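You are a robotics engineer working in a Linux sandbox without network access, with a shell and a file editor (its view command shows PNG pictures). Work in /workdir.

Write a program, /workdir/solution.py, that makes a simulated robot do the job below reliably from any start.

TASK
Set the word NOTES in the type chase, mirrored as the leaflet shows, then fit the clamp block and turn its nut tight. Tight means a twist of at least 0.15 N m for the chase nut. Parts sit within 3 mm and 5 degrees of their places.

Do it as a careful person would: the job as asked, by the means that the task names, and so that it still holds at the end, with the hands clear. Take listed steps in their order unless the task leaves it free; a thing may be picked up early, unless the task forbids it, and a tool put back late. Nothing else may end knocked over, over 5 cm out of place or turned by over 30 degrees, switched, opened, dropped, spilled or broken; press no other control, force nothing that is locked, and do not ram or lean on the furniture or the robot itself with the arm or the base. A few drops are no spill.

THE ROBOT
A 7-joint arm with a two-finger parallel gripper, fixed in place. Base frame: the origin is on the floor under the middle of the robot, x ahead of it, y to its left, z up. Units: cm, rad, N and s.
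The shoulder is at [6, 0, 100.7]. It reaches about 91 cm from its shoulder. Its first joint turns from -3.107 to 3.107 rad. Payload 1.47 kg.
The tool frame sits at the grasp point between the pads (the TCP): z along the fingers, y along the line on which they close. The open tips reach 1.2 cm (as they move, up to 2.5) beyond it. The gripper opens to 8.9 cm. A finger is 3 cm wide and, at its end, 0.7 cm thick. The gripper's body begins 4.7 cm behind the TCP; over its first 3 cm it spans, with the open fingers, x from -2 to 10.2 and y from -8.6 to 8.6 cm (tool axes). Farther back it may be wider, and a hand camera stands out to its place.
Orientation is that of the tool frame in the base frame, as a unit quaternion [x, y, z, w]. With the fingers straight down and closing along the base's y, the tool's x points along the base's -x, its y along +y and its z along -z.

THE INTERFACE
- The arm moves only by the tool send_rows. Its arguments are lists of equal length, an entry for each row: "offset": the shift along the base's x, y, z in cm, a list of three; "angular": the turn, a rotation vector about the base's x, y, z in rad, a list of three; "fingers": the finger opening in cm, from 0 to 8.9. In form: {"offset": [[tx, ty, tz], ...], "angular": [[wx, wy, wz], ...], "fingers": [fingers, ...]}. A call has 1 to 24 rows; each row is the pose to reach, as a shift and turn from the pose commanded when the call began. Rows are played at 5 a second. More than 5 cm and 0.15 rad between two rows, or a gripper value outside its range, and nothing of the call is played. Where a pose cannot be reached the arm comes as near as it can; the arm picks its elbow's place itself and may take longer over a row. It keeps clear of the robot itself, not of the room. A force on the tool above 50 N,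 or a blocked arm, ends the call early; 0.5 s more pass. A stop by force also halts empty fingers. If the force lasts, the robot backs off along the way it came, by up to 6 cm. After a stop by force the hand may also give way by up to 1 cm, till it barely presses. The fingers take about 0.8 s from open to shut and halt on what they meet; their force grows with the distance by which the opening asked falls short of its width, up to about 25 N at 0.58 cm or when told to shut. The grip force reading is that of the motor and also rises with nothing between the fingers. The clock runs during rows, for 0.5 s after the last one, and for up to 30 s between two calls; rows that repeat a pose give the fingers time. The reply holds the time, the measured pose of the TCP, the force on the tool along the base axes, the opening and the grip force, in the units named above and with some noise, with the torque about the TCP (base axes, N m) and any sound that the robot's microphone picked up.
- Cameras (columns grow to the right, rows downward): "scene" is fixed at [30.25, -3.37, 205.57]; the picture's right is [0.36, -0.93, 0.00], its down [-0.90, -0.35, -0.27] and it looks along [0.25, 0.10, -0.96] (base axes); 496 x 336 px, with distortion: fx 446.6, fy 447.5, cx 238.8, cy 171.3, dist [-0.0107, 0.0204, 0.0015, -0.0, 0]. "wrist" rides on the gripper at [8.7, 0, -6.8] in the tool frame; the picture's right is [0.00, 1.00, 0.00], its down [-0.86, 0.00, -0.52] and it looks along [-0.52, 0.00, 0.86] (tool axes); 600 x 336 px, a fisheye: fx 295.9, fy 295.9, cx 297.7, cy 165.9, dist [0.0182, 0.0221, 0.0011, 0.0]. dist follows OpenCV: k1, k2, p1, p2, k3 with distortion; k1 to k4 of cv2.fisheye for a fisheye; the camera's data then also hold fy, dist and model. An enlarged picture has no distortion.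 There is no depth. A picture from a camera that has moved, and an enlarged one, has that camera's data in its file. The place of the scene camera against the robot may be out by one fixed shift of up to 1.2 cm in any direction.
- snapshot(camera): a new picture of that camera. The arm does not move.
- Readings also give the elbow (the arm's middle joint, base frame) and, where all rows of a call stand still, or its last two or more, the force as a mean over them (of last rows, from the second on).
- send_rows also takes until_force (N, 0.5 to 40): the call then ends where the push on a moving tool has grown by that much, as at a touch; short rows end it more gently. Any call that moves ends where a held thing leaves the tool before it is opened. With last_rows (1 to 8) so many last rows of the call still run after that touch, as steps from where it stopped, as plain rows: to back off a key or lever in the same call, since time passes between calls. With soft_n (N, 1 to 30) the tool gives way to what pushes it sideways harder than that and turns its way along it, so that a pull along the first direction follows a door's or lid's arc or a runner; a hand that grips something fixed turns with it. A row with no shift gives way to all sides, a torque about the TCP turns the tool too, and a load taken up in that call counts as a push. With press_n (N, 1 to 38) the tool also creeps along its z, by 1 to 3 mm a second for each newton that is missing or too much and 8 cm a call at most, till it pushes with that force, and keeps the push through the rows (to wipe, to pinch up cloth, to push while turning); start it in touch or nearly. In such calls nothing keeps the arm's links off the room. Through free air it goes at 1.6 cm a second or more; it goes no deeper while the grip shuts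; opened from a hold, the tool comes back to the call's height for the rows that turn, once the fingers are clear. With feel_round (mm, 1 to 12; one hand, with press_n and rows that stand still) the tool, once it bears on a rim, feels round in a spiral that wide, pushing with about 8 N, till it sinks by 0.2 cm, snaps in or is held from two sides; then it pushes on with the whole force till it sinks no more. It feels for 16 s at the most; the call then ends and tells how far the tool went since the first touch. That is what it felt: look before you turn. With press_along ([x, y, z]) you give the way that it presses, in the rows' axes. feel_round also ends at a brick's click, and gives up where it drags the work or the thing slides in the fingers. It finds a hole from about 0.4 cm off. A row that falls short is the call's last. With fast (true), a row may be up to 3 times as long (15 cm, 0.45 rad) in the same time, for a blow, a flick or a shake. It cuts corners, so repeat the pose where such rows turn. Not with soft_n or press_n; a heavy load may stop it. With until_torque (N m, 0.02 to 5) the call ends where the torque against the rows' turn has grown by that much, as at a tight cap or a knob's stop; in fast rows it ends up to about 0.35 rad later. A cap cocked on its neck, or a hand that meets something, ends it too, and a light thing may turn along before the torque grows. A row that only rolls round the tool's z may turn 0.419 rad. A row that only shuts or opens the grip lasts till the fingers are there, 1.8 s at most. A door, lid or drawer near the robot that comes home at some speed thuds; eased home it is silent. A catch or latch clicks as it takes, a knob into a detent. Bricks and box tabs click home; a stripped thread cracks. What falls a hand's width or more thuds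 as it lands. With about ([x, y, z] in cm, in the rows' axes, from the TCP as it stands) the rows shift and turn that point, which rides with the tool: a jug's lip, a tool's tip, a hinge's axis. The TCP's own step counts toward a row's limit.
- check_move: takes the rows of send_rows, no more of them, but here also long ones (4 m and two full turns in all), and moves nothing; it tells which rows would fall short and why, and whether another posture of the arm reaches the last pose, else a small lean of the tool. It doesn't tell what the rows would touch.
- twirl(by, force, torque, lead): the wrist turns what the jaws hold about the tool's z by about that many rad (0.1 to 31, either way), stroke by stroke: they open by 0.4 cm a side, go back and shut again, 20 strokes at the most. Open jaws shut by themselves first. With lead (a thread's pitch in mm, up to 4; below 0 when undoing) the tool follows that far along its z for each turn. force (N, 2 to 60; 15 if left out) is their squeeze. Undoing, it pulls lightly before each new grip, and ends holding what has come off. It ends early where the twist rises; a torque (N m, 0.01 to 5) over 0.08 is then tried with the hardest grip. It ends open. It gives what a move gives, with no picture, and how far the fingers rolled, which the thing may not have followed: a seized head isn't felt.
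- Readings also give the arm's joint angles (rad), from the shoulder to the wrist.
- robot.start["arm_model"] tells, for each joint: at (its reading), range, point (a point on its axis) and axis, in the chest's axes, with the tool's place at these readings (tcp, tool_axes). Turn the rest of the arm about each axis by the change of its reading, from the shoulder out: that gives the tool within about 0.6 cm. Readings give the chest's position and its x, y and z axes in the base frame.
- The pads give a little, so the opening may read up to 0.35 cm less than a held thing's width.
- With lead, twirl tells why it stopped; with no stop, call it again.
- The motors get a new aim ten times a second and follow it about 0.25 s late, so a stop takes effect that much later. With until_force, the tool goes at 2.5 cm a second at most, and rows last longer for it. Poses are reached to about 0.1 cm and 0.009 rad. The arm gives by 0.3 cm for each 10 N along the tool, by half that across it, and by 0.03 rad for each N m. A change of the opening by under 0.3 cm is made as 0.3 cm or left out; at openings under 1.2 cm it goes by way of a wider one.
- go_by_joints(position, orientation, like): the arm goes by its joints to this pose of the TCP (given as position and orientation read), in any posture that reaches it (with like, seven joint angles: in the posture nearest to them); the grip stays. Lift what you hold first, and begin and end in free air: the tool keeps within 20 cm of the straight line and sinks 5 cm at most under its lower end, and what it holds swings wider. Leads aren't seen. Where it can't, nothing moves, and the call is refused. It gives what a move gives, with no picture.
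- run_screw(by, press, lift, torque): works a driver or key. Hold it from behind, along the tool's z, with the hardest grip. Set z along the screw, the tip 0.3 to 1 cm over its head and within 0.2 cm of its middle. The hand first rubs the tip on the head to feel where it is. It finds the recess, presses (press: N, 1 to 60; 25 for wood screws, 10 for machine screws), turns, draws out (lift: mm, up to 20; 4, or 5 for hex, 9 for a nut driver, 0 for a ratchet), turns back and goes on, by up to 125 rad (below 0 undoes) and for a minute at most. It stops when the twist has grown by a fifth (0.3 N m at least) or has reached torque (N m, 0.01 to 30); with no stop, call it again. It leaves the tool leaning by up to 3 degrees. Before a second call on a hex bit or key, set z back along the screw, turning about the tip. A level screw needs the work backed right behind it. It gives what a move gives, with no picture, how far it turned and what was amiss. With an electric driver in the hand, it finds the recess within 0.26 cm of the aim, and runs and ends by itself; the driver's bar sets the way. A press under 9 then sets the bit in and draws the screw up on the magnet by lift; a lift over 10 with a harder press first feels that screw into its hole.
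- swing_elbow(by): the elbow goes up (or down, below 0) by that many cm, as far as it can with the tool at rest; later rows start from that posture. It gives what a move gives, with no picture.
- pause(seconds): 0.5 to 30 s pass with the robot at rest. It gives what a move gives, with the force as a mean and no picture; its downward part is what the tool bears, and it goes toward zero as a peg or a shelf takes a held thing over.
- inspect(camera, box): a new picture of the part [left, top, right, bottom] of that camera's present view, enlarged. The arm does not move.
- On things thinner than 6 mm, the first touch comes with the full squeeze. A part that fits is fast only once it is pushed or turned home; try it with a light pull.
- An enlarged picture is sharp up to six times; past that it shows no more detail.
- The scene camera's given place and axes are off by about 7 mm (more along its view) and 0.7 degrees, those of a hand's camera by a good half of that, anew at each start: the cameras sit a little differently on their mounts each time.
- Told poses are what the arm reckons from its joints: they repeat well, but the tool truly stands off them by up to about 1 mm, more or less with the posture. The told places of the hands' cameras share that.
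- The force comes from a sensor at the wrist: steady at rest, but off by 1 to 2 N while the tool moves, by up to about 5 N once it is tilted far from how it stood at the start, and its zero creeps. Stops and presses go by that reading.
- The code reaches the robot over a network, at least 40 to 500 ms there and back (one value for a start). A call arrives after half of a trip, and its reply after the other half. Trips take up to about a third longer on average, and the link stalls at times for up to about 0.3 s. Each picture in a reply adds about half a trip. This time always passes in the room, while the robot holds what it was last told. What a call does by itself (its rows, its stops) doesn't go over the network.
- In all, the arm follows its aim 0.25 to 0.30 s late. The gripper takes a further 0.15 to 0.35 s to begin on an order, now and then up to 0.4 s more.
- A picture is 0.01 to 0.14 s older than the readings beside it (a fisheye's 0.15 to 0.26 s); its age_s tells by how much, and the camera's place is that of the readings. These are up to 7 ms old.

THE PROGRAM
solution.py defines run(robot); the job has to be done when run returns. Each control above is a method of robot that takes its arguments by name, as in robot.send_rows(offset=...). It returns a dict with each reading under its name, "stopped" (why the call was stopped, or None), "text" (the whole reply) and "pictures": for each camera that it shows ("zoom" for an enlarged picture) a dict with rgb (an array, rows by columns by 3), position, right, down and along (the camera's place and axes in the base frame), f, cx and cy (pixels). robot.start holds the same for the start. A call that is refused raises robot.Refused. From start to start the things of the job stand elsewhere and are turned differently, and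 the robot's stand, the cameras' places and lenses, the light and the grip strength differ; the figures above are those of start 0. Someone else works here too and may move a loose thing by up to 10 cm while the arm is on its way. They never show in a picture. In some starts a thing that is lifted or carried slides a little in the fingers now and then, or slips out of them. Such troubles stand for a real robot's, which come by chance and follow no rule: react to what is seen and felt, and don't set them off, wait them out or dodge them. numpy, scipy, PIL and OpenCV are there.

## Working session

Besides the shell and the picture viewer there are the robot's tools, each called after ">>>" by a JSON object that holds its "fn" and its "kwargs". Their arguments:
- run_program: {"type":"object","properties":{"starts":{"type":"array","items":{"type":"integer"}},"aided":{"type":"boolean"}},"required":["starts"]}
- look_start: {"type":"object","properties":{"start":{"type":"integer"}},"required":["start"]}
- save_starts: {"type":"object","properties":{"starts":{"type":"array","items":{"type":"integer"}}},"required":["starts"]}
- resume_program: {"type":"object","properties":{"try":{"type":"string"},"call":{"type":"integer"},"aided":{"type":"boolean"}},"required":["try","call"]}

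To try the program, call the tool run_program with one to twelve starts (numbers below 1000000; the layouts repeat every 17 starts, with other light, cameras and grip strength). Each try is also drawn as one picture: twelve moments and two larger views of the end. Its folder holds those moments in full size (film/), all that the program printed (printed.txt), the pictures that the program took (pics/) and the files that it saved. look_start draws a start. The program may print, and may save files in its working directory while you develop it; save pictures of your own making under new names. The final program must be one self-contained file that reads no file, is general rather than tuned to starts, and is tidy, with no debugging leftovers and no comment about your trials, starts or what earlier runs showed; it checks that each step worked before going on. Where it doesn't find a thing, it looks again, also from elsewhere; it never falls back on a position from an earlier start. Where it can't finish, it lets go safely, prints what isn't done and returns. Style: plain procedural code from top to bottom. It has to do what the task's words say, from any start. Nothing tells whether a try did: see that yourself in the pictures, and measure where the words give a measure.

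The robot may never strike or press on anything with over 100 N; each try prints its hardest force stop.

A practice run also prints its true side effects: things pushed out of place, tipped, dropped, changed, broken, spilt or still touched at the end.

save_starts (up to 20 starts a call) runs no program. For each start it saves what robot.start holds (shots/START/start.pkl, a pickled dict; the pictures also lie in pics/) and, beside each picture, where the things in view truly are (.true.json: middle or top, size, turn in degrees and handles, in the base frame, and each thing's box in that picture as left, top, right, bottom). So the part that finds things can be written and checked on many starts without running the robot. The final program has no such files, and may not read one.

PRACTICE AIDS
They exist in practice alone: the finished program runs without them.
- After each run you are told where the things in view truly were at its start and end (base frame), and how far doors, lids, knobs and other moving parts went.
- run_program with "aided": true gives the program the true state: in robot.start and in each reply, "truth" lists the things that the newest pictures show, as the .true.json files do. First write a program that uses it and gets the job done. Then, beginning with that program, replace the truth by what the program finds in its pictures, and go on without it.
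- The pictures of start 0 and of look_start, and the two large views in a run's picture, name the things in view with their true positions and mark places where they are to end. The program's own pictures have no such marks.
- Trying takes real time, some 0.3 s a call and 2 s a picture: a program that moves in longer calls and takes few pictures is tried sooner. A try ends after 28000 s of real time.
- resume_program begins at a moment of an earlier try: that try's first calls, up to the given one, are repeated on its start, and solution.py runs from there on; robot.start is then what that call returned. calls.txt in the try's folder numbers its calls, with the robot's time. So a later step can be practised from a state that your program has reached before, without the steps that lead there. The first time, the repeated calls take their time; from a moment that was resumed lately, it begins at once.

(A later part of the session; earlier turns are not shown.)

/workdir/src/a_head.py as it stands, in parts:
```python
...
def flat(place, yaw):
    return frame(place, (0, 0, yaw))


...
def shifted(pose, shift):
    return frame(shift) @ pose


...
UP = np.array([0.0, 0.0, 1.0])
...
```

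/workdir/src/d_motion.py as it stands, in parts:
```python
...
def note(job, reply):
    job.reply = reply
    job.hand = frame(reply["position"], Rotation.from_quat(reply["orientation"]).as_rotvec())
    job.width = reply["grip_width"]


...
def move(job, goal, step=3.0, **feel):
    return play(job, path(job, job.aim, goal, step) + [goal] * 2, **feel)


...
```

```bash
cd /workdir && cat src/e_search.py dev/trace.py dev/ed.py dev/tr.sh mk.sh
```

```text
# ---------------------------------------------------------------- finding things

def top_view(picture, middle, span, cell):
    """The picture laid out on a level square: its points, their log colours, and which are seen."""
    line = np.arange(-span, span, cell)
    ground = middle + np.dstack([*np.meshgrid(line, line), np.zeros((len(line),) * 2)])
    colour = cv2.remap(picture.rgb, project(picture, ground).astype(np.float32), None, cv2.INTER_LINEAR)
    seen = in_sight(picture, ground.reshape(-1, 3)).reshape(ground.shape[:2])
    return ground, np.log(colour.astype(np.float32) + 4), seen


def table_height(pictures):
    """The height at which two pictures taken from different places show the same pattern."""
    def likeness(height):
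        middle = np.array([*pictures[0].eye[:2, 3], height])
        _, colours, seen = zip(*(top_view(picture, middle, 30, 0.5) for picture in pictures))
        both = cv2.erode(np.uint8(seen[0] & seen[1]), np.ones((9, 9))) > 0
        a, b = (np.tanh(30 * (cv2.GaussianBlur(c, (0, 0), 1) - cv2.GaussianBlur(c, (0, 0), 3)))[both, 1]
                for c in colours)
        return (a * b).sum() / (both.sum() + 500)
    rough = max(pictures[0].eye[2, 3] - np.arange(25, 65, 0.7), key=likeness)
    return max(rough + np.arange(-0.6, 0.7, 0.15), key=likeness)


def table_map(job, picture):
    """A top view sorted by warmth of colour: brass is warmer than the wood, steel and paper are colder."""
    ground, colour, seen = top_view(picture, np.array([*job.middle, job.table + 0.3]), 70, CELL)
    seen &= norm(ground[..., :2] - picture.eye[:2, 3], axis=2) < 1.3 * (picture.eye[2, 3] - job.table)
    seen = ndimage.binary_erosion(seen, iterations=4)
    warmth = cv2.blur(colour[..., 0] - colour[..., 2], (3, 3))
    level = np.percentile(warmth[seen], 80)
    wood = seen & (abs(warmth - level) < 0.3)
    local = cv2.medianBlur(np.uint8(np.clip(np.where(wood, warmth, level) * 150, 0, 255)), 31) / 150
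    cold = seen & (warmth < local - 0.4)
    light = colour[..., 1] > np.median(colour[..., 1][wood]) - 0.2
    return SimpleNamespace(ground=ground, seen=seen, wood=wood, excess=(warmth - local) * seen, cold=cold,
                           paper=cold & light, among_wood=ndimage.uniform_filter(wood * 1.0, round(11 / CELL)) > 0.3)


def patches(mask, smallest, largest):
    """The connected patches of a map's mask whose area in square cm lies in this range, largest first."""
    _, labels, stats, _ = cv2.connectedComponentsWithStats(np.uint8(ndimage.binary_opening(mask, np.ones((3, 3)))))
    areas = stats[:, cv2.CC_STAT_AREA] * CELL ** 2
    return [labels == k for k in np.argsort(-areas) if k > 0 and smallest < areas[k] < largest]


def add_to_map(job, view):
    """Adds a view to the map of the table, and reads the leaflet's lower front edge off that map."""
    job.ground = view.ground
    job.paper = job.paper | view.paper
    job.wood = job.wood | ndimage.binary_erosion(view.wood, iterations=2)
    best = 0
    for patch in patches(job.paper & ~job.wood, 40, np.inf):
        outline = cv2.convexHull(np.float32(view.ground[patch][:, :2]))
        outline = cv2.approxPolyDP(outline, 0.6, True)[:, 0]
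        for a, b in zip(outline, np.roll(outline, -1, axis=0)):
            middle, length = (a + b) / 2, norm(b - a)
            inward = np.array([a[1] - b[1], b[0] - a[0]]) / (length + 1e-9)
            merit = length * (inward @ outward(job, middle)[:2]) ** 3
            column, row = np.round((middle - 2 * inward - view.ground[0, 0, :2]) / CELL).astype(int) % len(patch)
            if length > 20 and merit > best and job.wood[row, column]:
                best = merit
                job.leaflet = flat((*middle, job.table), np.arctan2(inward[1], inward[0]))
                job.leaflet_half = max(length / 2, LEAFLET_WIDTH - length / 2)


def uncovered(view, picture, known):
    """The cells of a map that none of these things covers."""
    bare = in_sight(picture, view.ground.reshape(-1, 3), known + picture.held)
    return ndimage.binary_erosion(bare.reshape(view.seen.shape), iterations=3)


def brass_spots(job, view, picture):
    """The places of small things warmer in colour than the wood and not yet recognised, strongest first."""
    known = [(part, pose) for part, pose in things(job) if part in BRASS and (part in job.sure or part in job.seated)]
    strength = ndimage.uniform_filter(view.excess.clip(0, 0.7) * uncovered(view, picture, known), round(2.2 / CELL))
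    strength = ndimage.gaussian_filter(strength, 0.4 / CELL)
    peaks = (strength == ndimage.maximum_filter(strength, round(3.2 / CELL))) & (strength > 0.1) & view.among_wood
    peaks &= norm(view.ground[..., :2] - picture.eye[:2, 3], axis=2) < 0.9 * (picture.eye[2, 3] - job.table)
    return list(view.ground[peaks][np.argsort(-strength[peaks])])


def steel_spots(view, mask, smallest, largest):
    """The places of the patches of this size that lie on the table and wholly in view."""
    rim = ~ndimage.binary_erosion(view.seen)
    return [view.ground[patch].mean(0) for patch in patches(mask, smallest, largest)
            if view.among_wood[patch].mean() > 0.5 and not rim[patch].any()]


def turned(part, pose, pivot, count):
    return [(part, leaned(pose, pivot, yaw * UP)) for yaw in np.arange(count) * 2 * np.pi / count]


def loose(job, parts):
    return [part for part in parts if part not in job.seated and part is not job.held]


def note_place(job, part, pose, share):
    """Keeps where a part has been seen, and forgets whatever was believed to stand there."""
    for other, was in list(job.places.items()):
        if other in RESTS and norm(apply(was, other.middle) - apply(pose, part.middle)) < 1:
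            del job.places[other]
            job.sure.pop(other, None)
    job.places[part], job.sure[part] = pose, share


def lose(job, part):
    """Gives up a part's place; the loose parts round it have to be recognised anew."""
    if part in job.places:
        job.hints[part] = [apply(job.places[part], part.middle)]
    if part is not CHASE:
        job.places.pop(part, None)
    for doubted in (part, *RESTS):
        job.sure.pop(doubted, None)


def recognise(job, place, parts):
    """Enlarges the view of a place and notes which of these parts stands upright there, if any."""
    reach = max(part.radius for part in parts)
    picture = take_picture(job, place + corners((-reach - 3, reach + 3, -reach - 3, reach + 3, 0, 2)))
    pose = frame((*place[:2], job.table + (0.25 if reach < 2 else 0)))
    guesses = [guess for part in parts
               for guess in turned(part, pose, place, 1 if part is NUT else 40 if reach < 2 else 90)]
    span, step = (2.4, 0.2) if CHASE in parts else (1.6, 0.13) if BLOCK in parts else (1.1, 0.12)
    share, part, pose = best_fit(guesses, picture, span, step, picture.held)
    needed = 0.55 if part is CHASE else np.interp(norm(picture.eye[:3, 3] - place), (30, 45), (0.75, 0.6))
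    if share > max(needed, job.sure.get(part, 0)):
        note_place(job, part, pose, share)


def lookout(job, heading, radius, height=15):
    """A pose of the hand over the table, with its camera looking down from this height over the shoulder."""
    hand = hand_at((0, 0, 0), heading + np.pi, 0.66)
    camera = job.shoulder + (radius * np.cos(heading), radius * np.sin(heading), height)
    return shifted(hand, camera - (hand @ MOUNT)[:3, 3])


def next_lookout(job):
    azimuth, radius = LOOKOUTS[job.lookouts % len(LOOKOUTS)]
    job.lookouts += 1
    return lookout(job, bearing(job, job.middle) + azimuth, radius)


def lookout_over(job, place):
    for radius in np.arange(max(norm(place[:2] - job.shoulder[:2]) - 3, 34), 30, -3):
        hand = lookout(job, bearing(job, place), radius, job.table + 28 - job.shoulder[2])
        if possible(job, hand, 8.9, margin=1):
            break
    return hand


def survey(job, hand):
    """Looks over the table from this pose and notes what it recognises. Gives the other spots of brass and steel."""
    if not job.held:
        job.opening = 8.9
    travel(job, hand)
    picture = take_picture(job)
    view = table_map(job, picture)
    add_to_map(job, view)
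    for place in steel_spots(view, view.cold, 50, 260):
        if CHASE not in job.sure:
            recognise(job, place, [CHASE])
    chase = [(part, pose) for part, pose in things(job) if part is CHASE]
    steel = steel_spots(view, view.cold & uncovered(view, picture, chase), 4, 40)
    for place in steel:
        if loose(job, [BLOCK]) and BLOCK not in job.sure:
            recognise(job, place, [BLOCK])
    tried = []
    for _ in range(2):
        for place in brass_spots(job, view, picture):
            if loose(job, BRASS) and all(norm(place - other) > 0.7 for other in tried):
                recognise(job, place, loose(job, BRASS))
                tried.append(place)
    return brass_spots(job, view, picture), steel, picture


def any_way_up(job, part, place, ways, pictures):
    """The best pose that the pictures give for a part near this place, from these ways for it to lie."""
    others = [(other, pose) for other, pose in things(job, part) if other is not TRAY]
    on_chase = (abs(apply(inv(job.places[CHASE]), place)[:2]) < (11, 5)).all()
    levels = (0.4, 2.6, 4.4) if on_chase else (0.25,)
    span, step, count = (3.2, 0.2, 64) if part is BLOCK else (2.4, 0.15, 32)
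    guesses = [guess for level in levels for way in ways
               for guess in turned(part, shifted(way, (*place[:2], job.table + level)), place, count)]

    def free(pose):
        middle = apply(pose, part.middle)
        return all(norm(apply(was, other.middle) - middle) > 1.1 for other, was in others if other in RESTS)

    results = [(-np.inf, 0.0, guesses[0][1])]
    for picture, other_picture in zip(pictures, pictures[1:] + pictures[:1]):
        for pose in [pose for _, pose in slide(guesses, picture, span, step, picture.held) if free(pose)][:4]:
            pose = climb(part, pose, picture, others)
            ray = sight_line(picture, part, pose)
            axes = np.array([ray, 0.1 * unit(np.cross(ray, sight_line(other_picture, part, pose)))])
            pose = slide([(part, pose)], other_picture, 2.0, 0.08, others, axes)[0][1]
            results.append(judge(part, pose, pictures, others))
    pose = max(results, key=lambda result: result[0])[2]
    turns = [] if part is BLOCK else [(np.pi, 0, 0)] if part is NUT else Rotation.create_group("O").as_rotvec()
    for turn in turns:
        results.append(judge(part, pose @ leaned(np.eye(4), part.middle, turn), pictures, others))
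    return max((result for result in results if free(result[2])), key=lambda result: result[0], default=results[0])[1:]


def examine(job, part, place):
    """Looks at a place from three sides for a part that may have fallen over or lean on something."""
    reach = part.radius + 3.5
    points = np.array([*place[:2], job.table]) + corners((-reach, reach, -reach, reach, 0, 4))
    job.opening = 8.9
    pictures = side_views(job, points, bearing(job, place) + np.pi + np.array([2.1, 0, -2.1, -1.2, 1.2]), 3)
    if len(pictures) < 2:
        return
    aslant = [lying(part, np.radians(turn)) @ flat((0, 0, 0), yaw) for turn in ((45, 0, 0), (90, 45, 0), (135, 0, 0))
              for yaw in np.arange(1 if part is NUT else 4) * np.pi / 2]
    share, pose = any_way_up(job, part, place, [rest for _, rest in RESTS[part]], pictures)
    if share < 0.75:
        share, pose = max((share, pose), any_way_up(job, part, place, aslant, pictures), key=lambda result: result[0])
    if share > 0.55:
        level = nearest_rest(part, pose)[1]
        note_place(job, part, level if gap(level, pose)[1] < 0.1 else pose, share)


def search(job, part):
    """Finds a part: first round the places where it was last, then from one lookout after another."""
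    kind = 1 if part is BLOCK else 0
    for hint in job.hints.pop(part, []):
        if part not in job.sure:
            spots = survey(job, lookout_over(job, hint))[kind]
            for place in [spot for spot in spots if norm(spot[:2] - hint[:2]) < 15][:3] + [hint]:
                if part not in job.sure and part is not CHASE:
                    examine(job, part, place)
    spots = []
    for _ in LOOKOUTS:
        if part not in job.sure:
            found = survey(job, next_lookout(job))[kind]
            spots += [spot for spot in found[:2] if all(norm(spot - other) > 3 for other in spots)]
    for place in spots:
        if part not in job.sure and part is not CHASE and table_margin(job, place) > 1:
            examine(job, part, place)
    if part not in job.sure:
        raise Stuck("the " + part.name + " is nowhere to be seen")


def table_margin(job, places):
    """How far these places lie from the edge of the table, as far as it has been seen."""
    top = ndimage.binary_fill_holes(ndimage.binary_closing(job.wood, iterations=6))
    cells = np.round((np.asarray(places)[..., :2] - job.ground[0, 0, :2]) / CELL).astype(int).clip(0, len(top) - 1)
    return CELL * ndimage.distance_transform_edt(top)[cells[..., 1], cells[..., 0]]


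def measure_chase(job):
    """Fixes the chase's pose from two close views. As it stands level, they also show the camera's pitch."""
    for _ in range(4):
        search(job, CHASE)
        chase, others = job.places[CHASE], [(part, pose) for part, pose in things(job, CHASE) if part is not TRAY]
        yaws = yaw_of(chase) + np.array([0.8, -0.8, 2.4, -2.4, 0, 3.1])
        pictures = side_views(job, around(CHASE, chase, 1.0), yaws, 2)
        guesses = [(CHASE, chase @ flat((0, 0, z), yaw)) for z in (-0.5, 0, 0.5) for yaw in (-0.02, 0, 0.02)]
        fits = [best_fit(guesses, picture, 0.8, 0.08, others + picture.held, 2) for picture in pictures]
        seen = [(picture, pose) for picture, (share, _, pose) in zip(pictures, fits) if share > 0.6]
        if seen:
            break
        lose(job, CHASE)
    else:
        raise Stuck("the chase cannot be made out")
    tilts, shown = [], []
    for picture, pose in seen:
        tilted = fit(CHASE, pose, picture, (0.3, 0.3, 0.3, 0.03, 0.03, 0.03), others + picture.held)[1]
        tilts.append(turn_of(inv(pose) @ tilted)[1])
        shown.append(pose[:3, 1] @ picture.hand[:3, 1])
    pitch = np.dot(tilts, shown) / (np.dot(shown, shown) + 0.05)
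    job.correction = inv(MOUNT) @ leaned(MOUNT @ job.correction, (0, 0, TIP - 0.5), (0, -pitch, 0))
    poses = []
    for picture, pose in seen:
        before, picture.eye = picture.eye, picture.told @ job.correction
        pose = picture.eye @ inv(before) @ pose
        poses.append(fit(CHASE, flat(pose[:3, 3], yaw_of(pose)), picture, (0.3, 0.3, 0.3, 0, 0, 0.02),
                         others + picture.held, (0.2, 0.12, 0.08, 0.05, 0.035, 0.035))[1])
    job.places[CHASE] = mean_pose(poses)
    job.table = job.places[CHASE][2, 3]
    if TRAY in job.places:
        job.places[TRAY][2, 3] = job.table


def find_tray(job, pictures):
    """The types stand in the tray, all turned the same way; its rim is looked for round them."""
    poses = [job.places[part] for part in TYPES.values() if part in job.places]
    up = sum(job.places[TYPES[letter]][:3, 1] for letter in "TE")
    yaw = np.median([wrap(2 * (yaw_of(pose) - np.arctan2(-up[0], up[1]))) / 2 for pose in poses])
    guess = flat((*np.mean([pose[:2, 3] for pose in poses], 0), job.table), np.arctan2(-up[0], up[1]) + yaw)
    picture = max(pictures, key=lambda picture: in_sight(picture, apply(guess, TRAY.points)).sum())
    share, _, pose = best_fit([(TRAY, guess @ flat((0, 0, 0), turn)) for turn in (-0.02, 0, 0.02)], picture, 2.5, 0.2)
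    job.places[TRAY] = at_level(picture, TRAY, pose, job.table) if share > 0.6 else guess


def look_around(job):
    """Takes the hand over the table, finds the table's height and then everything on it."""
    rise(job, job.shoulder[2] + 12 - job.aim[2, 3])
    heading = bearing(job, job.middle)
    travel(job, lookout(job, heading, 50))
    calibrated = calibrate(job)
    pictures = [take_picture(job)]
    move(job, lookout(job, heading, 36))
    if not calibrated:
        calibrate(job)
    job.table = table_height(pictures + [take_picture(job)]) - 0.4
    pictures = [survey(job, next_lookout(job))[2] for _ in range(3)]
    for part in (CHASE, *SEATS):
        search(job, part)
    find_tray(job, pictures)
    measure_chase(job)


# ---- dev tracing
import pickle, time as _time
np.set_printoptions(precision=2, suppress=True, linewidth=200)
_T = []; _J = [None]; _P = []; _S = []
def _log(*a): _T.append('%6.1f ' % (_J[0].reply['t'] if _J[0] else 0) + ' '.join(str(x) for x in a))
def _ps(p): return '%s %s' % (p[:3, 3], np.degrees(turn_of(p)).round(1))
def _wrap(name, after):
    f = globals()[name]
    def g(*a, **k):
        r = f(*a, **k)
        try: after(r, *a, **k)
        except Exception as e: _log('trace error', name, e)
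        return r
    globals()[name] = g
def _set(r, *a): _J[0] = r
_wrap('begin', _set)
def _pic(r, *a, **k):
    r.n = len(_P); d = {k: v for k, v in vars(r).items() if k not in ('tone', 'held')}; d['held'] = []
    d['heldname'] = [(p.name, q) for p, q in r.held]; d['things'] = [(p.name, q) for p, q in things(_J[0])]; d['table'] = _J[0].table; d['leaflet'] = _J[0].leaflet, getattr(_J[0], 'leaflet_half', 0); d['t'] = _J[0].reply['t']; _P.append(d)
_wrap('take_picture', _pic)
_wrap('best_fit', lambda r, g, pic, *a, **k: _log('  best_fit p%d %s %.2f' % (pic.n, r[1].name, r[0]), _ps(r[2])))
_wrap('any_way_up', lambda r, job, part, place, ways, pics: _log('  ANYWAY', [p.n for p in pics], part.name, place, '%.2f' % r[0], 'mid', apply(r[1], part.middle), 'up', r[1][2, :3], 'z', r[1][:3, 2]))
_play0 = play
def play(job, poses, **k):
    try: r = _play0(job, poses, **k)
    except Slipped: _log('SLIP', job.reply['stopped'], job.width, job.hints.values()); raise
    if not r and not (k and 'asked' in str(job.reply['stopped'])): _log('  PLAY short', job.reply['stopped'], np.round(gap(poses[-1], job.hand), 2), job.reply['wrist_force'], job.reply['joint angles'])
    extra = job.reply['text'].split('chest axes')[-1].split('\n')[1:]
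    extra = [e for e in extra if 'asked' not in e and 'stops so far' not in e]
    if extra: _log('  TEXT', extra)
    return r
_te = tidy_elbow
def tidy_elbow(job):
    a = job.reply; _te(job)
    if job.reply is not a: _log('  ELBOW', a['joint angles'], a['elbow'], '->', job.reply['joint angles'], job.reply['elbow'], np.round(gap(job.aim, job.hand), 2))
_wrap('calibrate', lambda r, job: _log('cal', r, _ps(job.correction)))
_wrap('measure_chase', lambda r, job: _log('chase', _ps(job.places[CHASE]), 'cal', _ps(job.correction)))
_wrap('find_tray', lambda r, job, p: _log('tray', _ps(job.places[TRAY])))
_wrap('plan_grip', lambda r, job, part: lean_of(r[0]) > .01 and _log('  GRIP', part.name, 'lean %.2f' % lean_of(r[0]), 'roll %.2f' % r[0][2, 1], r[1]))
_wrap('pick_up', lambda r, job, part: _log('pick', part.name, r, job.width))
_wrap('insert', lambda r, job: _log('insert', r, job.held and (inv(job.places[CHASE] @ SEATS[job.held]) @ job.hand @ job.in_hand)[:3, 3]))
_wrap('put_down', lambda r, job: _log('PUT DOWN', job.hand[:3, 3], 'lean %.2f' % lean_of(job.hand), job.reply['joint angles']))
_wrap('set_part', lambda r, job, part: _log('seated', part.name, _ps(inv(SEATS[part]) @ job.seated[part])))
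_wrap('can_seat', lambda r, job: r or _log('CANNOT SEAT %.2f' % lean_of(seat_pose(job, 0, 0, 0)), room(job, seat_pose(job, .1, 0, .2), job.width)))
_rise = rise
def rise(job, h):
    if job.held and 0.07 < h < 2 and CHASE in job.places and norm(from_seat(job)) < 4: _log('  RETRY', from_seat(job))
    return _rise(job, h)
_ffw = feel_for_word
def feel_for_word(job):
    a = job.in_hand; _ffw(job); _log('  felt', (inv(a) @ job.in_hand)[:3, 3], job.reply['wrist_force'])
_wrap('roll_on', lambda r, job, nut, roll, **k: k or _S.append('%.2f/%.2f' % (job.reply['moment'][2], job.width)))
def _tg(r, job, nut): _log('twist %.3f turns %.2f' % (r, nut.turned / 6.283), *_S); del _S[:]
_wrap('tighten', _tg)
_wrap('misplaced', lambda r, job: _log('MISPLACED' if r else 'all there', [p.name for p in r]))
_wrap('go_by_joints', lambda r, job, g: _log('  joints', job.reply['joint angles']) if gap(g, job.hand)[0] < .5 else _log('  JOINTS FAILED', job.reply['joint angles'], _ps(job.hand), _ps(g), _R[-1:]))
_wrap('travel', lambda r, job, g: r or _log('TRAVEL FAILED', _ps(g), job.reply['stopped']))
_sas = seen_at_seat
def seen_at_seat(job, part, seat, pic):
    del _last[:]; r = _sas(job, part, seat, pic); _log('  seat' if r is not None else '  NOT AT SEAT', 'p%d' % pic.n, part.name, np.round(_last, 2), r is not None and _ps(inv(job.places[CHASE] @ SEATS[part]) @ r)); return r
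_fit = fit; _last = []
def fit(part, pose, picture, slack, *a, **k):
    r = _fit(part, pose, picture, slack, *a, **k); _last.append(r[0]); return r
_cip = chase_in_picture
def chase_in_picture(job, picture):
    c = job.places[CHASE]; del _last[:]; r = _cip(job, picture); _log('  chase p%d' % picture.n, np.round(_last, 2), _ps(inv(c) @ job.places[CHASE])); return r
_lih = look_in_hand
def look_in_hand(job, *a):
    h = job.in_hand; del _last[:]; r = _lih(job, *a); d = inv(h) @ job.in_hand
    _log('  %s p%d' % ('SLID' if gap(h, job.in_hand)[0] > .2 or not r else 'hand', len(_P) - 1), np.round(_last, 2), _ps(d), job.width); return r
_run = run; _R = []
class _Rb:
    def __init__(s, r): s.r = r
    def __getattr__(s, n):
        f = getattr(s.r, n)
        if n in ('start', 'Refused'): return f
        def g(**k):
            try: return f(**k)
            except s.r.Refused as e: _R.append(str(e)[:160]); raise
        return g
def run(robot):
    robot = _Rb(robot)
    t0 = _time.time()
    try: _run(robot)
    finally:
        open('trace.txt', 'w').write('\n'.join(_T) + '\nreal %.0f s\n' % (_time.time() - t0)); pickle.dump(_P, open('pics.pkl', 'wb'))
def sub(f, a, b):
    s = open(f).read(); assert s.count(a) == 1, (f, a, s.count(a)); open(f, 'w').write(s.replace(a, b))
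def between(f, a, b, new):
    s = open(f).read(); i = s.index(a); j = s.index(b, i) if b else len(s); open(f, 'w').write(s[:i] + new + s[j:])
A, B, C, D, S, W = ('/workdir/src/%s.py' % n for n in ('a_head', 'b_models', 'c_fit', 'd_motion', 'e_search', 'f_work'))
T = '/workdir/dev/trace.py'
#!/bin/bash
# compact trace; third argument "all" keeps routine lines
if [ "$3" = all ]; then grep -v "best_fit\|  hand p\|  chase p\|  joints\|ELBOW\|  seat p" /workdir/runs/$1*/trace.txt | cut -c1-${2:-200}
else grep -v "best_fit\|  hand p\|  chase p\|  joints\|ELBOW\|  seat p\| cal \|tray \|pick .* True\|insert True\|seated \|all there" /workdir/runs/$1*/trace.txt | cut -c1-${2:-200}; fi
#!/bin/bash
# usage: mk.sh extra files...
cd /workdir; cat src/*.py "$@" > solution.py; python3 -c "import ast;ast.parse(open('solution.py').read())"
```

```bash
cd /workdir && cat src/b_models.py src/c_fit.py; ls; ls runs 2>/dev/null | tail
```

```text
# ---------------------------------------------------------------- models of the parts

@dataclass(eq=False)
class Part:
    name: str
    boxes: list  # its solid, each box as x, y and z from and to; the fingers take it by the first
    middle: np.ndarray  # of the first box
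    points: np.ndarray  # on its edges
    tangent: np.ndarray
    facing: np.ndarray
    bright: np.ndarray
    radius: float


def edge(start, end, facing, facing_too=None, bright=(0, 0, 0), spacing=0.1):
    """Points along an edge, each with its tangent, the two faces that show it and its bright side."""
    start, end = np.array(start, float), np.array(end, float)
    count = max(1, round(norm(end - start) / spacing))
    points = start + (np.arange(count)[:, None] + 0.5) / count * (end - start)
    rest = np.r_[(end - start) / norm(end - start), facing,
                 facing if facing_too is None else facing_too, bright]
    return np.hstack([points, np.tile(rest, (count, 1))])


def box_edges(box, bevel, spacing=0.1):
    middle = corners(box).mean(0)
    half = corners(box).max(0) - middle
    sides = [sign * axis for axis in np.eye(3) for sign in (-1, 1)]
    edges = []
    for face in sides:
        for side in sides:
            if face @ side == 0:
                at = middle + face * half + side * (half - bevel)
                along = np.cross(face, side) * (half - bevel)
                edges.append(edge(at - along, at + along, face, face + side, spacing=spacing))
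    return edges


def loop_edges(loop, z, bright=0, facing=(0, 0, 1), spacing=0.1):
    """The edges of a closed level outline; bright is 1 if its left side is the brighter one."""
    return [edge((*a, z), (*b, z), facing, None, bright * np.array([a[1] - b[1], b[0] - a[0], 0]), spacing)
            for a, b in zip(loop, np.roll(loop, -1, axis=0))]


def arc(middle, radii, start=0, end=360, count=37):
    angles = np.radians(np.linspace(start, end, count))
    return np.array(middle) + np.stack([np.cos(angles), np.sin(angles)], 1) * radii


def circle(x, radius, count=24):
    return arc((x, 0), radius / np.cos(np.pi / count), count=count + 1)[:-1]


def model(name, boxes, edges):
    rows = np.vstack(edges)
    return Part(name, boxes, corners(boxes[0]).mean(0), rows[:, 0:3], rows[:, 3:6], rows[:, 6:12].reshape(-1, 2, 3),
                rows[:, 12:15], norm(rows[:, 0:2], axis=1).max())


def glyph_strokes(letter):
    """The middle lines of a letter as its type shows it, that is mirrored."""
    bow = arc((0, 0.319), (0.378, 0.319), 150, -72)
    return dict(
        N=[[(-0.6, -0.75), (-0.6, 0.75)], [(0.6, -0.75), (0.6, 0.75)], [(-0.54, -0.64), (0.54, 0.64)]],
        O=[arc((0, 0), (0.675, 0.6375), 0, 380, 77)],
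        T=[[(-0.635, 0.6375), (0.635, 0.6375)], [(0, -0.75), (0, 0.75)]],
        E=[[(0.44, -0.75), (0.44, 0.75)], [(-0.55, 0.6375), (0.5, 0.6375)], [(-0.37, 0), (0.5, 0)],
           [(-0.55, -0.6375), (0.5, -0.6375)]],
        S=[np.vstack([bow, -bow[::-1]])],
        M=[[(-0.85, -0.75), (-0.85, 0.75)], [(0.85, -0.75), (0.85, 0.75)],
           [(-0.77, 0.64), (0.04, -0.36)], [(0.77, 0.64), (-0.04, -0.36)]],
        H=[[(-0.75, -0.75), (-0.75, 0.75)], [(0.75, -0.75), (0.75, 0.75)], [(-0.75, 0), (0.75, 0)]],
    )[letter]


def glyph_mask(letter):
    """The glyph at 400 px a cm, columns along x and rows along y."""
    mask = np.zeros((1204, 1204), np.uint8)
    for stroke in map(np.array, glyph_strokes(letter)):
        along = np.gradient(stroke, axis=0)
        across = along[:, ::-1] * (1, -1) / norm(along, axis=1)[:, None] * 0.1115
        for k in range(len(stroke) - 1):
            piece = np.vstack([(stroke + across)[k:k + 2], (stroke - across)[k:k + 2][::-1]])
            cv2.fillConvexPoly(mask, np.round(piece * 400 + 601.5).astype(np.int32), 255)
    return mask


def type_model(letter):
    half = TYPE_WIDTH[letter] / 2
    body = (-half, half, -TYPE_DEPTH / 2, TYPE_DEPTH / 2, 0, TYPE_HEIGHT)
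    mask = glyph_mask(letter)
    edges = box_edges(body, 0.02, 0.14)
    for contour in cv2.findContours(mask, cv2.RETR_LIST, cv2.CHAIN_APPROX_NONE)[0]:
        loop = (cv2.approxPolyDP(contour, 1.5, True)[:, 0] - 601.5) / 400
        edges += loop_edges(loop, GLYPH_TOP, -1, spacing=0.07)
    return model("type " + letter, [body], edges)


def chase_model():
    boxes = [(-8.5, 8.5, -3, 3, 0, PLATE_TOP), (-8.5, 0.1, -2, 2, PLATE_TOP, CHANNEL_FLOOR),
             (-8.5, 0.1, 1, 2, CHANNEL_FLOOR, CHANNEL_TOP), (-8.5, 0.1, -2, -1, CHANNEL_FLOOR, CHANNEL_TOP),
             (-8.5, CHANNEL_END, -1, 1, CHANNEL_FLOOR, CHANNEL_TOP),
             (2.2, 3.6, 1.04, 1.66, PLATE_TOP, 1.38), (2.2, 3.6, -1.66, -1.04, PLATE_TOP, 1.38)]
    edges = [e for box in boxes for e in box_edges(box, 0.07, 0.2) if e[:, 2].max() > box[4] + 0.1]
    edges += loop_edges(circle(STUD_X, 0.19, 12), STUD_TOP)
    return model("chase", boxes + [(STUD_X - 0.3, STUD_X + 0.3, -0.3, 0.3, 0, STUD_TOP)], edges)


def tray_model():
    rims = [(-11, 11, 7, 7.5, 0, 1.1), (-11, 11, -7.5, -7, 0, 1.1), (-11, -10.5, -7.5, 7.5, 0, 1.1),
            (10.5, 11, -7.5, 7.5, 0, 1.1)]
    edges = [e for rim in rims for e in box_edges(rim, 0.03, 0.3) if e[:, 2].min() > 1]
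    return model("tray", [(-11, 11, -7.5, 7.5, 0, TRAY_FLOOR)] + rims, edges)


def block_model():
    half = BLOCK_WIDTH / 2
    head = (BLOCK_FACE, BLOCK_FACE + BLOCK_HEAD, -half, half, 0, BLOCK_HEIGHT)
    tongue = (BLOCK_FACE + 0.1, -BLOCK_FACE, -half, half, 0, TONGUE_TOP)
    edges = box_edges(head, 0.04) + [e[e[:, 0] > head[1]] for e in box_edges(tongue, 0.02)]
    edges += loop_edges(circle(HOLE_X, 0.37), TONGUE_TOP)
    return model("clamp block", [head, tongue], edges)


def nut_model():
    rim = circle(0, NUT_RADIUS, 48)
    edges = loop_edges(rim, NUT_HEIGHT) + loop_edges(circle(0, 0.325), NUT_HEIGHT, -1)
    edges += [edge((*a, 0.3), (*b, 0.3), (*(a + b), 0), (0, 0, -1)) for a, b in zip(rim, np.roll(rim, -1, axis=0))]
    edges += loop_edges(circle(0, 0.325), 0, -1, (0, 0, -1))
    return model("nut", [(-0.62, 0.62, -1.1, 1.1, 0.3, NUT_HEIGHT), (-1.16, 1.16, -0.45, 0.45, 0.3, NUT_HEIGHT),
                         (-0.85, 0.85, -0.85, 0.85, 0, NUT_HEIGHT)], edges)


def tip_of(opening):
    """How far the finger tips stand beyond the TCP; they swing on an arc."""
    return np.interp(opening, (1.9, 3.3, 4.5, 6.0, 7.5, 8.9), (TIP + 0.04, 2.49, 2.375, 2.135, 1.76, 1.25))


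def finger_model(opening):
    """The edges of both fingers that the hand camera sees, with the origin between their tips."""
    edges = []
    for side in (-1, 1):
        pad, back, rib = (side * (opening / 2 + d) for d in (0.006, 0.705, 1.4))
        edges += [edge(a, b, (1, -side, -1), None, bright, 0.05) for a, b, bright in (
            ((1.6, back, -0.22), (1.6, back, -1.2), (0, side, 0)),
            ((1.6, back - side * 0.4, -0.12), (1.6, back - side * 0.08, -0.12), (0, 0, 1)),
            ((-1, pad, 0), (1, pad, 0), (0, -side, 0)),
            ((-1.466, pad, -3.1), (-1.466, pad, -0.7), (0, -side, 0)),
            ((0.8, rib, -1.2), (0.8, rib, -2.2), (0, side, 0)),
            ((0.8, rib - side * 0.35, -1.024), (0.8, rib - side * 0.08, -1.024), (0, 0, 1)))]
    return model("fingers", [(0,) * 6], edges)


def finger_boxes(opening, margin=0.0):
    """The solid of the fingers in the tool frame: pads, ribs and links."""
    tip = tip_of(opening)
    shapes = ((-1.5, 1.6, 0.7, -7, 0), (-0.8, 0.8, 1.4, -4, -1), (-1.6, 1.75, 3.6, -8, -3.5))
    return [(low - margin, high + margin, *sorted(side * (opening / 2 + np.array([-margin, thick + margin]))),
             tip + back, tip + front + margin)
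            for side in (-1, 1) for low, high, thick, back, front in shapes]


def hand_points(opening):
    """Points all over the hand, in the tool frame, closer together on the fingers."""
    span = opening / 2 + 4.4
    body = [(-2, 2, -span, span, -9, -4.7), (2, 10.2, -4.8, 4.8, -9, -4.7), (-4, 4.5, -5, 5, -26, -9)]
    return np.vstack([lattice(box, 0.6 if box[5] > 0 else 1.8) for box in finger_boxes(opening)]
                     + [lattice(box, 3.5) for box in body])


def lowest(part, pose):
    return min(apply(pose, corners(box))[:, 2].min() for box in part.boxes)


def lying(part, turn):
    """The part, turned so, on a level surface at the origin."""
    pose = frame(turn=turn)
    return shifted(pose, (*-apply(pose, part.middle)[:2], -lowest(part, pose)))


def rests(part):
    """The ways in which a part can lie, each with the number of turns that it takes to stand it up."""
    ways = [(0, 0, 0), (1, 0, -90)]
    if part is not NUT:
        ways += [(1, 90, 0), (1, -90, 0)]
    ways += [(1.5, 0, -112), (2, 0, 154.4)] if part is BLOCK else [(1, 0, 90), (2, 0, 180)]
    return [(turns, lying(part, np.radians((x, y, 0)))) for turns, x, y in ways]


def nearest_rest(part, pose):
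    """The turns that the part needs from this pose, and the pose as it would be on a level surface."""
    turns, rest = max(RESTS[part], key=lambda way: way[1][2, :3] @ pose[2, :3])
    up = pose[:3, :3] @ rest[2, :3]
    return turns, leaned(pose, apply(pose, part.middle), unit(np.cross(up, UP)) * np.arccos(min(up[2], 1)))


def upright(pose):
    return pose[2, 2] > 0.99


def seats():
    """Where each part sits in the chase, in the order in which they go in."""
    places, filled = {}, CHANNEL_END
    for letter in reversed(WORD):
        places[TYPES[letter]] = frame((filled + TYPE_WIDTH[letter] / 2, 0, CHANNEL_FLOOR + 0.15))
        filled += TYPE_WIDTH[letter] + 0.02
    places[BLOCK] = frame((STUD_X - HOLE_X, 0, PLATE_TOP + 0.2))
    places[NUT] = frame((STUD_X, 0, STUD_TOP - 0.4))
    return places


TYPES = {letter: type_model(letter) for letter in TYPE_WIDTH}
CHASE, TRAY, BLOCK, NUT = chase_model(), tray_model(), block_model(), nut_model()
BRASS = [*TYPES.values(), NUT]
TWO_WAY_TYPES = [TYPES[letter] for letter in "NOSH"]
SEATS = seats()
PAD = np.array([(x, 0, TIP - back) for x in np.arange(-1.45, 1.5, PAD_CELL) for back in np.arange(0.05, 2, PAD_CELL)])
HAND_CORNERS = np.vstack([corners(box) for box in finger_boxes(2) + [(-2, 11.2, -5, 5, -9, -4.7)]])
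RESTS = {part: rests(part) for part in [*BRASS, BLOCK]}


# ---------------------------------------------------------------- laying a model over a picture

def project(picture, points):
    """The pixels of points given in the base frame."""
    x, y, z = np.moveaxis(apply(inv(picture.eye), points), -1, 0)
    if picture.fisheye is None:
        scale = 1 / np.maximum(z, 1e-3)
    else:
        radius = np.hypot(x, y) + 1e-9
        angle = np.arctan2(radius, z)
        scale = angle * np.polyval([*picture.fisheye[::-1], 1], np.minimum(angle, 1.5) ** 2) / radius
    return np.stack([x, y], -1) * (picture.f * scale)[..., None] + picture.centre


def hidden(points, eye, boxes):
    """Which points one of the boxes hides from the eye."""
    covered = np.zeros(len(points), bool)
    rays = eye - points + 1e-9
    for box in boxes:
        near = (np.array(box[0::2]) + 0.06 - points) / rays
        far = (np.array(box[1::2]) - 0.06 - points) / rays
        covered |= np.minimum(near, far).max(1).clip(0) < np.maximum(near, far).min(1).clip(max=1)
    return covered


def in_sight(picture, points, others=()):
    """Which points lie in the picture, behind neither the hand nor another part."""
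    pixels = project(picture, points)
    seen = ((pixels > 4) & (pixels < np.array(picture.tone.shape[1::-1]) - 5)).all(1)
    for boxes, pose in picture.shades + [(part.boxes, pose) for part, pose in others]:
        back = inv(pose)
        seen &= ~hidden(apply(back, points), apply(back, picture.eye[:3, 3]), boxes)
    return seen


def visible_edges(part, pose, picture, others):
    """The model points in view, their pixels, and the unit normals of their edges in the picture."""
    eye = apply(inv(pose), picture.eye[:3, 3])
    faced = (np.einsum("nkj,nj->nk", part.facing, eye - part.points) > 0).any(1)
    index = np.flatnonzero(faced & ~hidden(part.points, eye, part.boxes))
    index = index[in_sight(picture, apply(pose, part.points[index]), others)]
    pixels, ahead, aside = (project(picture, apply(pose, part.points[index] + 0.01 * shift))
                            for shift in (0, part.tangent[index], part.bright[index]))
    normals = (ahead - pixels)[:, ::-1] * (1, -1)
    normals /= norm(normals, axis=1)[:, None] + 1e-12
    normals *= np.where(((aside - pixels) * normals).sum(1) < 0, -1, 1)[:, None]
    return index, pixels, normals


def px_per_cm(picture, pose):
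    return picture.f / norm(picture.eye[:3, 3] - pose[:3, 3])


def edge_offsets(picture, pixels, normals, one_way, reach):
    """For each point, how many px along its normal the best edge within reach lies (nan: none)."""
    steps = np.arange(-np.ceil(reach) - 3, np.ceil(reach) + 3.1, 0.5)
    sideways = normals[:, None, None, ::-1] * (1, -1) * np.arange(-2, 3)[:, None]
    grid = (pixels[:, None, None] + steps[:, None, None] * normals[:, None, None] + sideways).astype(np.float32)
    grid = grid.reshape(len(pixels), -1, 2)
    profile = cv2.remap(picture.tone, grid, None, cv2.INTER_CUBIC, borderMode=cv2.BORDER_REPLICATE)
    profile = profile.reshape(len(pixels), len(steps), 5, 3).mean(2)
    slope = 2 * ndimage.gaussian_filter1d(profile, 1.4, axis=1, order=1)
    strength = norm(slope, axis=2) * ((slope.sum(2) > 0) | ~one_way[:, None])
    before, at, after = strength[:, :-2], strength[:, 1:-1], strength[:, 2:]
    peak = (at > before) & (at >= after) & (at > picture.faint) & (abs(steps[1:-1]) <= reach)
    merit = peak * np.sqrt(at) * np.exp(-2 * (steps[1:-1] / reach) ** 2)
    best = np.arange(len(pixels)), merit.argmax(1)
    fine = 0.25 * (before[best] - after[best]) / np.minimum(before[best] - 2 * at[best] + after[best], -1e-6)
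    return np.where(merit[best] > 0, steps[1:-1][best[1]] + fine, np.nan)


def edge_errors(part, pose, picture, reach, others):
    """How many px each edge point in view lies off the picture's edges, and how a shift or turn changes that."""
    index, pixels, normals = visible_edges(part, pose, picture, others)
    if len(index) < 25:
        return np.full(1, np.nan), np.zeros((1, 6))
    rates = [((project(picture, apply(pose @ nudge, part.points[index])) - pixels) * normals).sum(1) * 1e3
             for nudge in NUDGES]
    return edge_offsets(picture, pixels, normals, part.bright[index].any(1), reach), np.column_stack(rates)


def fit(part, pose, picture, slack, others=(), reaches=(0.12, 0.08, 0.05, 0.035, 0.035)):
    """Draws the pose onto the picture's edges. Gives the share of edge points that are met, and the pose.

    slack is how far the pose may be off: three shifts and three turns along the part's own axes.
    """
    start, twist, scale = pose, np.zeros(6), px_per_cm(picture, pose)
    firmness = 1 / np.maximum(slack, 1e-5) ** 2
    for reach in np.maximum(np.multiply(reaches, scale), 1.5):
        offsets, rates = edge_errors(part, pose, picture, reach, others)
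        offsets, rates, step = offsets[np.isfinite(offsets)], rates[np.isfinite(offsets)], np.zeros(6)
        for _ in range(6):
            weights = 0.3 / (1 + ((offsets - rates @ step) / (0.3 * reach)) ** 2)
            step = np.linalg.solve(rates.T * weights @ rates + np.diag(firmness),
                                   rates.T * weights @ offsets - firmness * twist)
        twist += step
        pose = start @ frame(twist[:3], twist[3:])
    offsets = edge_errors(part, pose, picture, max(0.07 * scale, 2.0), others)[0]
    return np.mean(np.nan_to_num(np.exp(-(offsets / max(0.05 * scale, 1.3)) ** 4))), pose


def slide(guesses, picture, span, step, others=(), axes=np.eye(3)[:2]):
    """Shifts each guess, a part with a pose, along two axes to where it meets most edges. Best first."""
    blur = max(0.6 * step * px_per_cm(picture, guesses[0][1]), 0.8)
    smooth = cv2.GaussianBlur(picture.tone, (0, 0), blur)
    gx, gy = (cv2.Sobel(smooth, cv2.CV_32F, k, 1 - k) * (blur / 8) for k in (1, 0))
    tensor = np.dstack([(gx * gx).sum(2), 2 * (gx * gy).sum(2), (gy * gy).sum(2)])
    line = np.arange(-span, span + step / 2, step)
    shifts = np.stack(np.meshgrid(line, line), -1).reshape(-1, 2)
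    ranked = []
    for part, pose in guesses:
        index, pixels, normals = visible_edges(part, pose, picture, others)
        if len(index) < 25:
            ranked.append((0.0, part, pose))
            continue
        some = slice(None, None, len(index) // 200 + 1)
        points, pixels, (nx, ny) = apply(pose, part.points[index[some]]), pixels[some], normals[some].T
        rates = np.stack([project(picture, points + axis / 10) - pixels for axis in axes]) * 10
        seen = cv2.remap(tensor, (pixels + np.tensordot(shifts, rates, 1)).astype(np.float32), None, cv2.INTER_LINEAR)
        nx, ny = nx.astype(np.float32), ny.astype(np.float32)
        across = seen[..., 0] * (3 * nx * nx - 2) + seen[..., 1] * (3 * nx * ny) + seen[..., 2] * (3 * ny * ny - 2)
        strength = np.sqrt(np.maximum(across, 0))
        merit = (strength / (strength + 6)).mean(1)
        ranked.append((merit.max(), part, shifted(pose, shifts[merit.argmax()] @ axes)))
    return [entry[1:] for entry in sorted(ranked, key=lambda entry: -entry[0])]


def sight_line(picture, part, pose):
    return unit(apply(pose, part.middle) - picture.eye[:3, 3])


def at_level(picture, part, pose, level):
    """The pose moved along the line of sight until the part rests at this height."""
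    ray = sight_line(picture, part, pose)
    return shifted(pose, ray * (level - lowest(part, pose)) / ray[2])


def best_fit(guesses, picture, span, step, others=(), count=5):
    """Of many guesses at what lies on a level surface, and how, the best: its share, part and pose."""
    fits = []
    for part, pose in slide(guesses, picture, span, step, others)[:count]:
        turn = 0 if part is NUT and abs(pose[2, 2]) > 0.9 else 0.7 * step / part.radius
        near = [(part, leaned(shifted(pose, depth * sight_line(picture, part, pose)), pose[:3, 3], yaw * UP))
                for depth in (-0.3, 0, 0.3) for yaw in {-turn, 0, turn}]
        pose = slide(near, picture, step + 0.15, step / 2.5, others)[0][1]
        share, pose = fit(part, pose, picture, (0.3, 0.3, 0.3, *(2 * turn * abs(pose[2, :3]))), others)
        fits.append((share, part, pose))
    return max(fits, key=lambda entry: entry[0])


def climb(part, pose, picture, others):
    """Turns a rough pose about every axis, and moves it in depth, for as long as it meets more edges."""
    for step in (0.25, 0.25, 0.25, 0.12, 0.12, 0.06):
        middle, ray = apply(pose, part.middle), sight_line(picture, part, pose)
        near = [leaned(pose, middle, sign * step / part.radius * axis) for axis in np.eye(3) for sign in (-1, 1)]
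        near += [shifted(pose, depth * step * ray) for depth in (-5, 0, 5)]
        pose = slide([(part, guess) for guess in near], picture, step + 0.1, step / 3, others)[0][1]
    return pose


def judge(part, pose, pictures, others):
    """Fits a pose to several pictures. Gives the edge points met less those missed, the share met, and the pose."""
    shares, poses = zip(*(fit(part, slide([(part, pose)], picture, 0.3, 0.06, others)[0][1], picture,
                              (0.1, 0.1, 0.1, 0.06, 0.06, 0.06), others) for picture in pictures))
    counts = np.array([len(visible_edges(part, seen, picture, others)[0]) for seen, picture in zip(poses, pictures)])
    met = counts * shares
    return 2 * met.sum() - counts.sum(), met.sum() / (counts.sum() + 1), mean_pose(poses, met + 1)


def as_picture(data, correction=None):
    """A camera's reply made ready for use; correction is what the hand camera's place is off by."""
    told = frame(data["position"])
    told[:3, :3] = Rotation.from_matrix(np.stack([data["right"], data["down"], data["along"]], 1)).as_matrix()
    tone = 16 * np.sqrt(data["rgb"].astype(np.float32))
    grain = np.median(abs(np.diff(cv2.blur(tone, (2, 5)), axis=1)))
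    return SimpleNamespace(
        rgb=data["rgb"], tone=tone, faint=2.5 + 3 * grain, f=data["f"], centre=np.array([data["cx"], data["cy"]]),
        fisheye=data["dist"] if data.get("model") == "fisheye" else None, shades=[], held=[],
        told=told, eye=told if correction is None else told @ correction, hand=told @ inv(MOUNT))

dev
mk.sh
mont.py
old
pics
runs
shots
solution.py
src
start0
017_start8
018_start25
019_start29
020_start25
020_start28
020_start29
021_start25
022_start25
022_start28
022_start34
```

```bash
cd /workdir && ls runs/022_start28 && dev/tr.sh 022_start28 200 all | head -120; head -5 runs/022_start28/calls.txt
```

```text
calls.txt
film
film.png
pics
pics.pkl
printed.txt
solution.py
trace.txt
  11.9 cal True [ 0.32 -0.22 -0.92] [0.  0.2 0.3]
  93.6 tray [30.9  57.01 73.77] [ -0.   -0.  -53.2]
 109.0 chase [51.59 41.53 73.92] [ -0.   -0.  -45.1] cal [ 0.32 -0.14 -0.94] [0.3 0.2 0.3]
 122.4 pick type S True 1.88
 137.1 insert True [0.01 0.01 0.22]
 140.4 seated type S [-0.06  0.    0.  ] [-0.  -0.   0.4]
 153.7 pick type E True 1.88
 169.3 insert True [ 0.02 -0.02  0.22]
 172.8 seated type E [-0.    0.02  0.  ] [0. 0. 0.]
 185.8 pick type T True 1.88
 188.7 SLIP stopped in row 6: the held thing left the tool; the commanded pose is now the measured one 0.0 dict_values([[array([39.79, 53.4 , 80.78])]])
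 218.0 pick type T True 1.88
 227.6   RETRY [0.32 0.02 1.1 ]
 231.7   RETRY [0.37 0.17 1.21]
 236.0   RETRY [0.31 0.03 1.08]
 240.1   RETRY [0.28 0.34 1.25]
 244.8   RETRY [ 0.38 -0.05  0.99]
 254.9 insert True [0.44 0.02 0.19]
 258.2   NOT AT SEAT p44 type T [0.91] False
 269.5   ANYWAY [45, 46, 47] type T [48.75 44.41 77.38] 0.89 mid [49.02 44.16 77.34] up [-0.01  0.02  1.  ] z [-0.01 -0.02  1.  ]
 303.9 pick type T True 1.88
 318.1 insert True [-0.02  0.04  0.15]
 321.5 seated type T [-0.03  0.02  0.  ] [-0. -0.  0.]
 324.0   JOINTS FAILED [0.354, 0.236, 0.468, 1.918, -0.122, 1.018, -1.484] [42.61 36.91 91.92] [ -68.5 -166.3   -0. ] [ 49.23   0.29 105.14] [-170.2   -0.6  -58.3] ['it found no way there; nothing mov
 358.7 pick type O True 1.88
 374.1 insert True [-0.01  0.03  0.25]
 377.6 seated type O [ 0.01 -0.    0.  ] [0.  0.  1.1]
 412.8 pick type N True 1.88
 412.8   SLID p65 [0.46 0.91 0.91 0.91 0.91] [ 0.08  0.01 -0.22] [ 0.2 -1.5 -0. ] 1.88
 428.4 insert True [-0.04  0.03  0.21]
 431.7 seated type N [-0.01 -0.01 -0.  ] [-0.   0.   0.2]
 439.5 chase [51.58 41.55 73.94] [ -0.   -0.  -45.1] cal [ 0.32 -0.14 -0.94] [0.4 0.2 0.3]
 449.8 all there []
 463.2 pick clamp block True 1.88
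 468.0   SLID p74 [0.77 0.89 0.89 0.46 0.65] [-0.3   0.02  0.26] [0.5 0.6 0.1] 1.88
 473.6   felt [-0.64  0.    0.  ] [0.0, 0.0, 1.2]
 535.5 insert False [ 0.32 -0.12  4.8 ]
 546.6 PUT DOWN [59.19 17.49 80.4 ] lean 0.01 [0.246, 0.504, 0.082, 1.854, -0.07, 0.785, -1.557]
 553.4 chase [51.59 41.54 73.92] [ -0.   -0.  -45.1] cal [ 0.32 -0.14 -0.94] [0.4 0.2 0.3]
 567.4 pick clamp block True 1.92
 578.8   felt [-0.15  0.   -0.  ] [0.8, -1.4, -0.3]
 583.9 insert True [0.03 0.08 0.43]
 587.4 seated clamp block [ 0.   -0.05  0.  ] [ 0.   0.  -0.4]
 638.1   GRIP nut lean 0.95 roll -0.00 3.5800000000000005
 650.6   GRIP nut lean 0.95 roll -0.00 3.5800000000000005
 660.1 pick nut True 2.48
 660.1   SLID p90 [0.94 0.96 0.95 0.94 0.94] [0.01 0.   0.26] [-0.4  0.   0.9] 2.48
real 650 s
1 3.2 s send_rows
2 4.3 s send_rows
3 6.5 s go_by_joints
4 7.6 s send_rows
5 9.4 s send_rows
```

```bash
cd /workdir && awk '$2>218 && $2<260' runs/022_start28/calls.txt | tr '\n' ';'; echo; awk '$2>463 && $2<482' runs/022_start28/calls.txt | tr '\n' ';'; echo; cat dev/x3.py | head -60; grep -n "p4[0-4]" runs/022_start28/trace.txt
```

```text
128 218.2 s inspect;129 221.3 s send_rows;130 221.4 s inspect;131 224.5 s send_rows;132 225.8 s send_rows;133 227.6 s send_rows;134 228.8 s send_rows;135 230.1 s send_rows;136 231.7 s send_rows;137 232.9 s send_rows;138 234.2 s send_rows;139 236.0 s send_rows;140 237.2 s send_rows;141 238.5 s send_rows;142 240.1 s send_rows;143 241.4 s send_rows;144 242.8 s send_rows;145 244.8 s send_rows;146 246.1 s send_rows;147 247.6 s send_rows;148 251.1 s send_rows;149 252.3 s send_rows;150 254.9 s send_rows;151 256.5 s send_rows;152 258.2 s send_rows;153 258.4 s inspect;
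254 463.2 s send_rows;255 463.4 s inspect;256 468.0 s send_rows;257 468.1 s inspect;258 471.8 s send_rows;259 473.6 s send_rows;260 474.8 s send_rows;261 476.1 s send_rows;262 477.4 s send_rows;263 478.7 s send_rows;264 480.2 s send_rows;265 481.4 s send_rows;

def run(robot):
    np.set_printoptions(precision=2, suppress=True, linewidth=200)
    job = SimpleNamespace(robot=robot, opening=3, held=None, places={}, seated={}, shoulder=np.array([6, 0, 100.7]), table=74, leaflet=None)
    note(job, robot.pause(seconds=.5)); job.aim = job.hand; top = job.aim; z = job.reply['moment'][2]
    def nut():
        t = {q['name']: q for q in robot.snapshot(camera='wrist')['truth']}
        return t['chase nut']['yaw'], t.get('type chase', {}).get('yaw')
    roll = lambda: wrap(yaw_of(top) - yaw_of(job.hand))
    at = lambda r: top @ frame(turn=(0, 0, r))
    def sh(s): print(s, 'roll %.0f' % np.degrees(roll()), 'M %.2f' % (job.reply['moment'][2] - z), 'w', job.width, job.reply['grasp_force'], job.reply['wrist_force'], 'nut', nut(), (job.reply['stopped'] or '')[:50])
    def go(r, step, **k):
        a = roll(); return play(job, [at(x) for x in np.linspace(a, r, int(abs(r - a) / step) + 2)[1:]], **k)
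    def reset():
        set_fingers(job, 3); go(0.2, .2); set_fingers(job, 0); go(-.25, .1); sh(' loosened'); go(0, .1); sh(' zero')
    sh('start'); set_fingers(job, 0); sh('shut')
    for r in np.arange(.07, .45, .07): go(r, .04); sh('step')
    for step, tq in ((.03, .2), (.1, .2), (.2, .2), (.1, .3)):
        reset(); go(.8, step, until_torque=tq); sh('cont %s %s' % (step, tq)); note(job, robot.pause(seconds=.5)); sh('  later')
    reset()
    note(job, robot.twirl(by=.7, torque=.25, lead=1, force=60)); job.aim = job.hand; sh('twirl'); print(job.reply['text'].split('chest axes')[-1][60:])
59: 196.4   best_fit p40 type M 0.95 [26.29 57.24 74.44] [  0.    0.  -53.3]
60: 209.9   best_fit p41 type T 0.95 [35.59 57.5  74.33] [  0.    0.  -47.9]
62: 218.0   hand p42 [0.93 0.92 0.92 0.92 0.87] [0.01 0.   0.  ] [0.1 0.  0. ] 1.88
63: 221.3   hand p43 [0.91 0.9  0.9  0.9  0.85] [-0.01 -0.    0.  ] [-0.1  0.  -0.3] 1.88
64: 221.3   chase p43 [0.72 0.72] [0.   0.02 0.  ] [0. 0. 0.]
71: 258.2   chase p44 [0.75 0.75] [0.03 0.   0.  ] [ 0.  0. -0.]
72: 258.2   NOT AT SEAT p44 type T [0.91] False
```

```bash
cd /workdir && cat > dev/x4.py <<'EOF'

def run(robot):
    np.set_printoptions(precision=2, suppress=True, linewidth=200)
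    job = SimpleNamespace(robot=robot, opening=0, held=None, places={}, seated={}, shoulder=np.array([6, 0, 100.7]), table=74, leaflet=None)
    note(job, robot.pause(seconds=.5)); job.aim = job.hand; top = job.aim
    chase = flat((51.59, 41.53, 73.92), np.radians(-45.1))
    def tr():
        t = {q['name']: q for q in robot.snapshot(camera='wrist')['truth']}
        return t
    def sh(s): print(s, (inv(chase) @ job.hand)[:3, 3], 'F', chase[:3, :3].T @ job.reply['wrist_force'], 'M', chase[:3, :3].T @ job.reply['moment'], job.width, (job.reply['stopped'] or '')[:130])
    sh('start')
    for k, v in tr().items():
        if k in ('type chase', 'type T', 'type E', 'type S'): print(v)
    move(job, shifted(top, -1.9 * UP), 0.12, until_force=4); sh('down')
    note(job, robot.pause(seconds=.5)); sh(' rest')
    for k, v in tr().items():
        if k in ('type chase', 'type T'): print(v)
    move(job, shifted(top, -1.9 * UP), 0.12, until_force=4); sh('down')
    note(job, robot.pause(seconds=.5)); sh(' rest')
    move(job, shifted(top, -1.9 * UP), 0.12, until_force=4); sh('down')
    note(job, robot.pause(seconds=.5)); sh(' rest')
    for k, v in tr().items():
        if k in ('type chase', 'type T'): print(v)
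EOF
./mk.sh dev/x4.py
```

```text
(no output)
```

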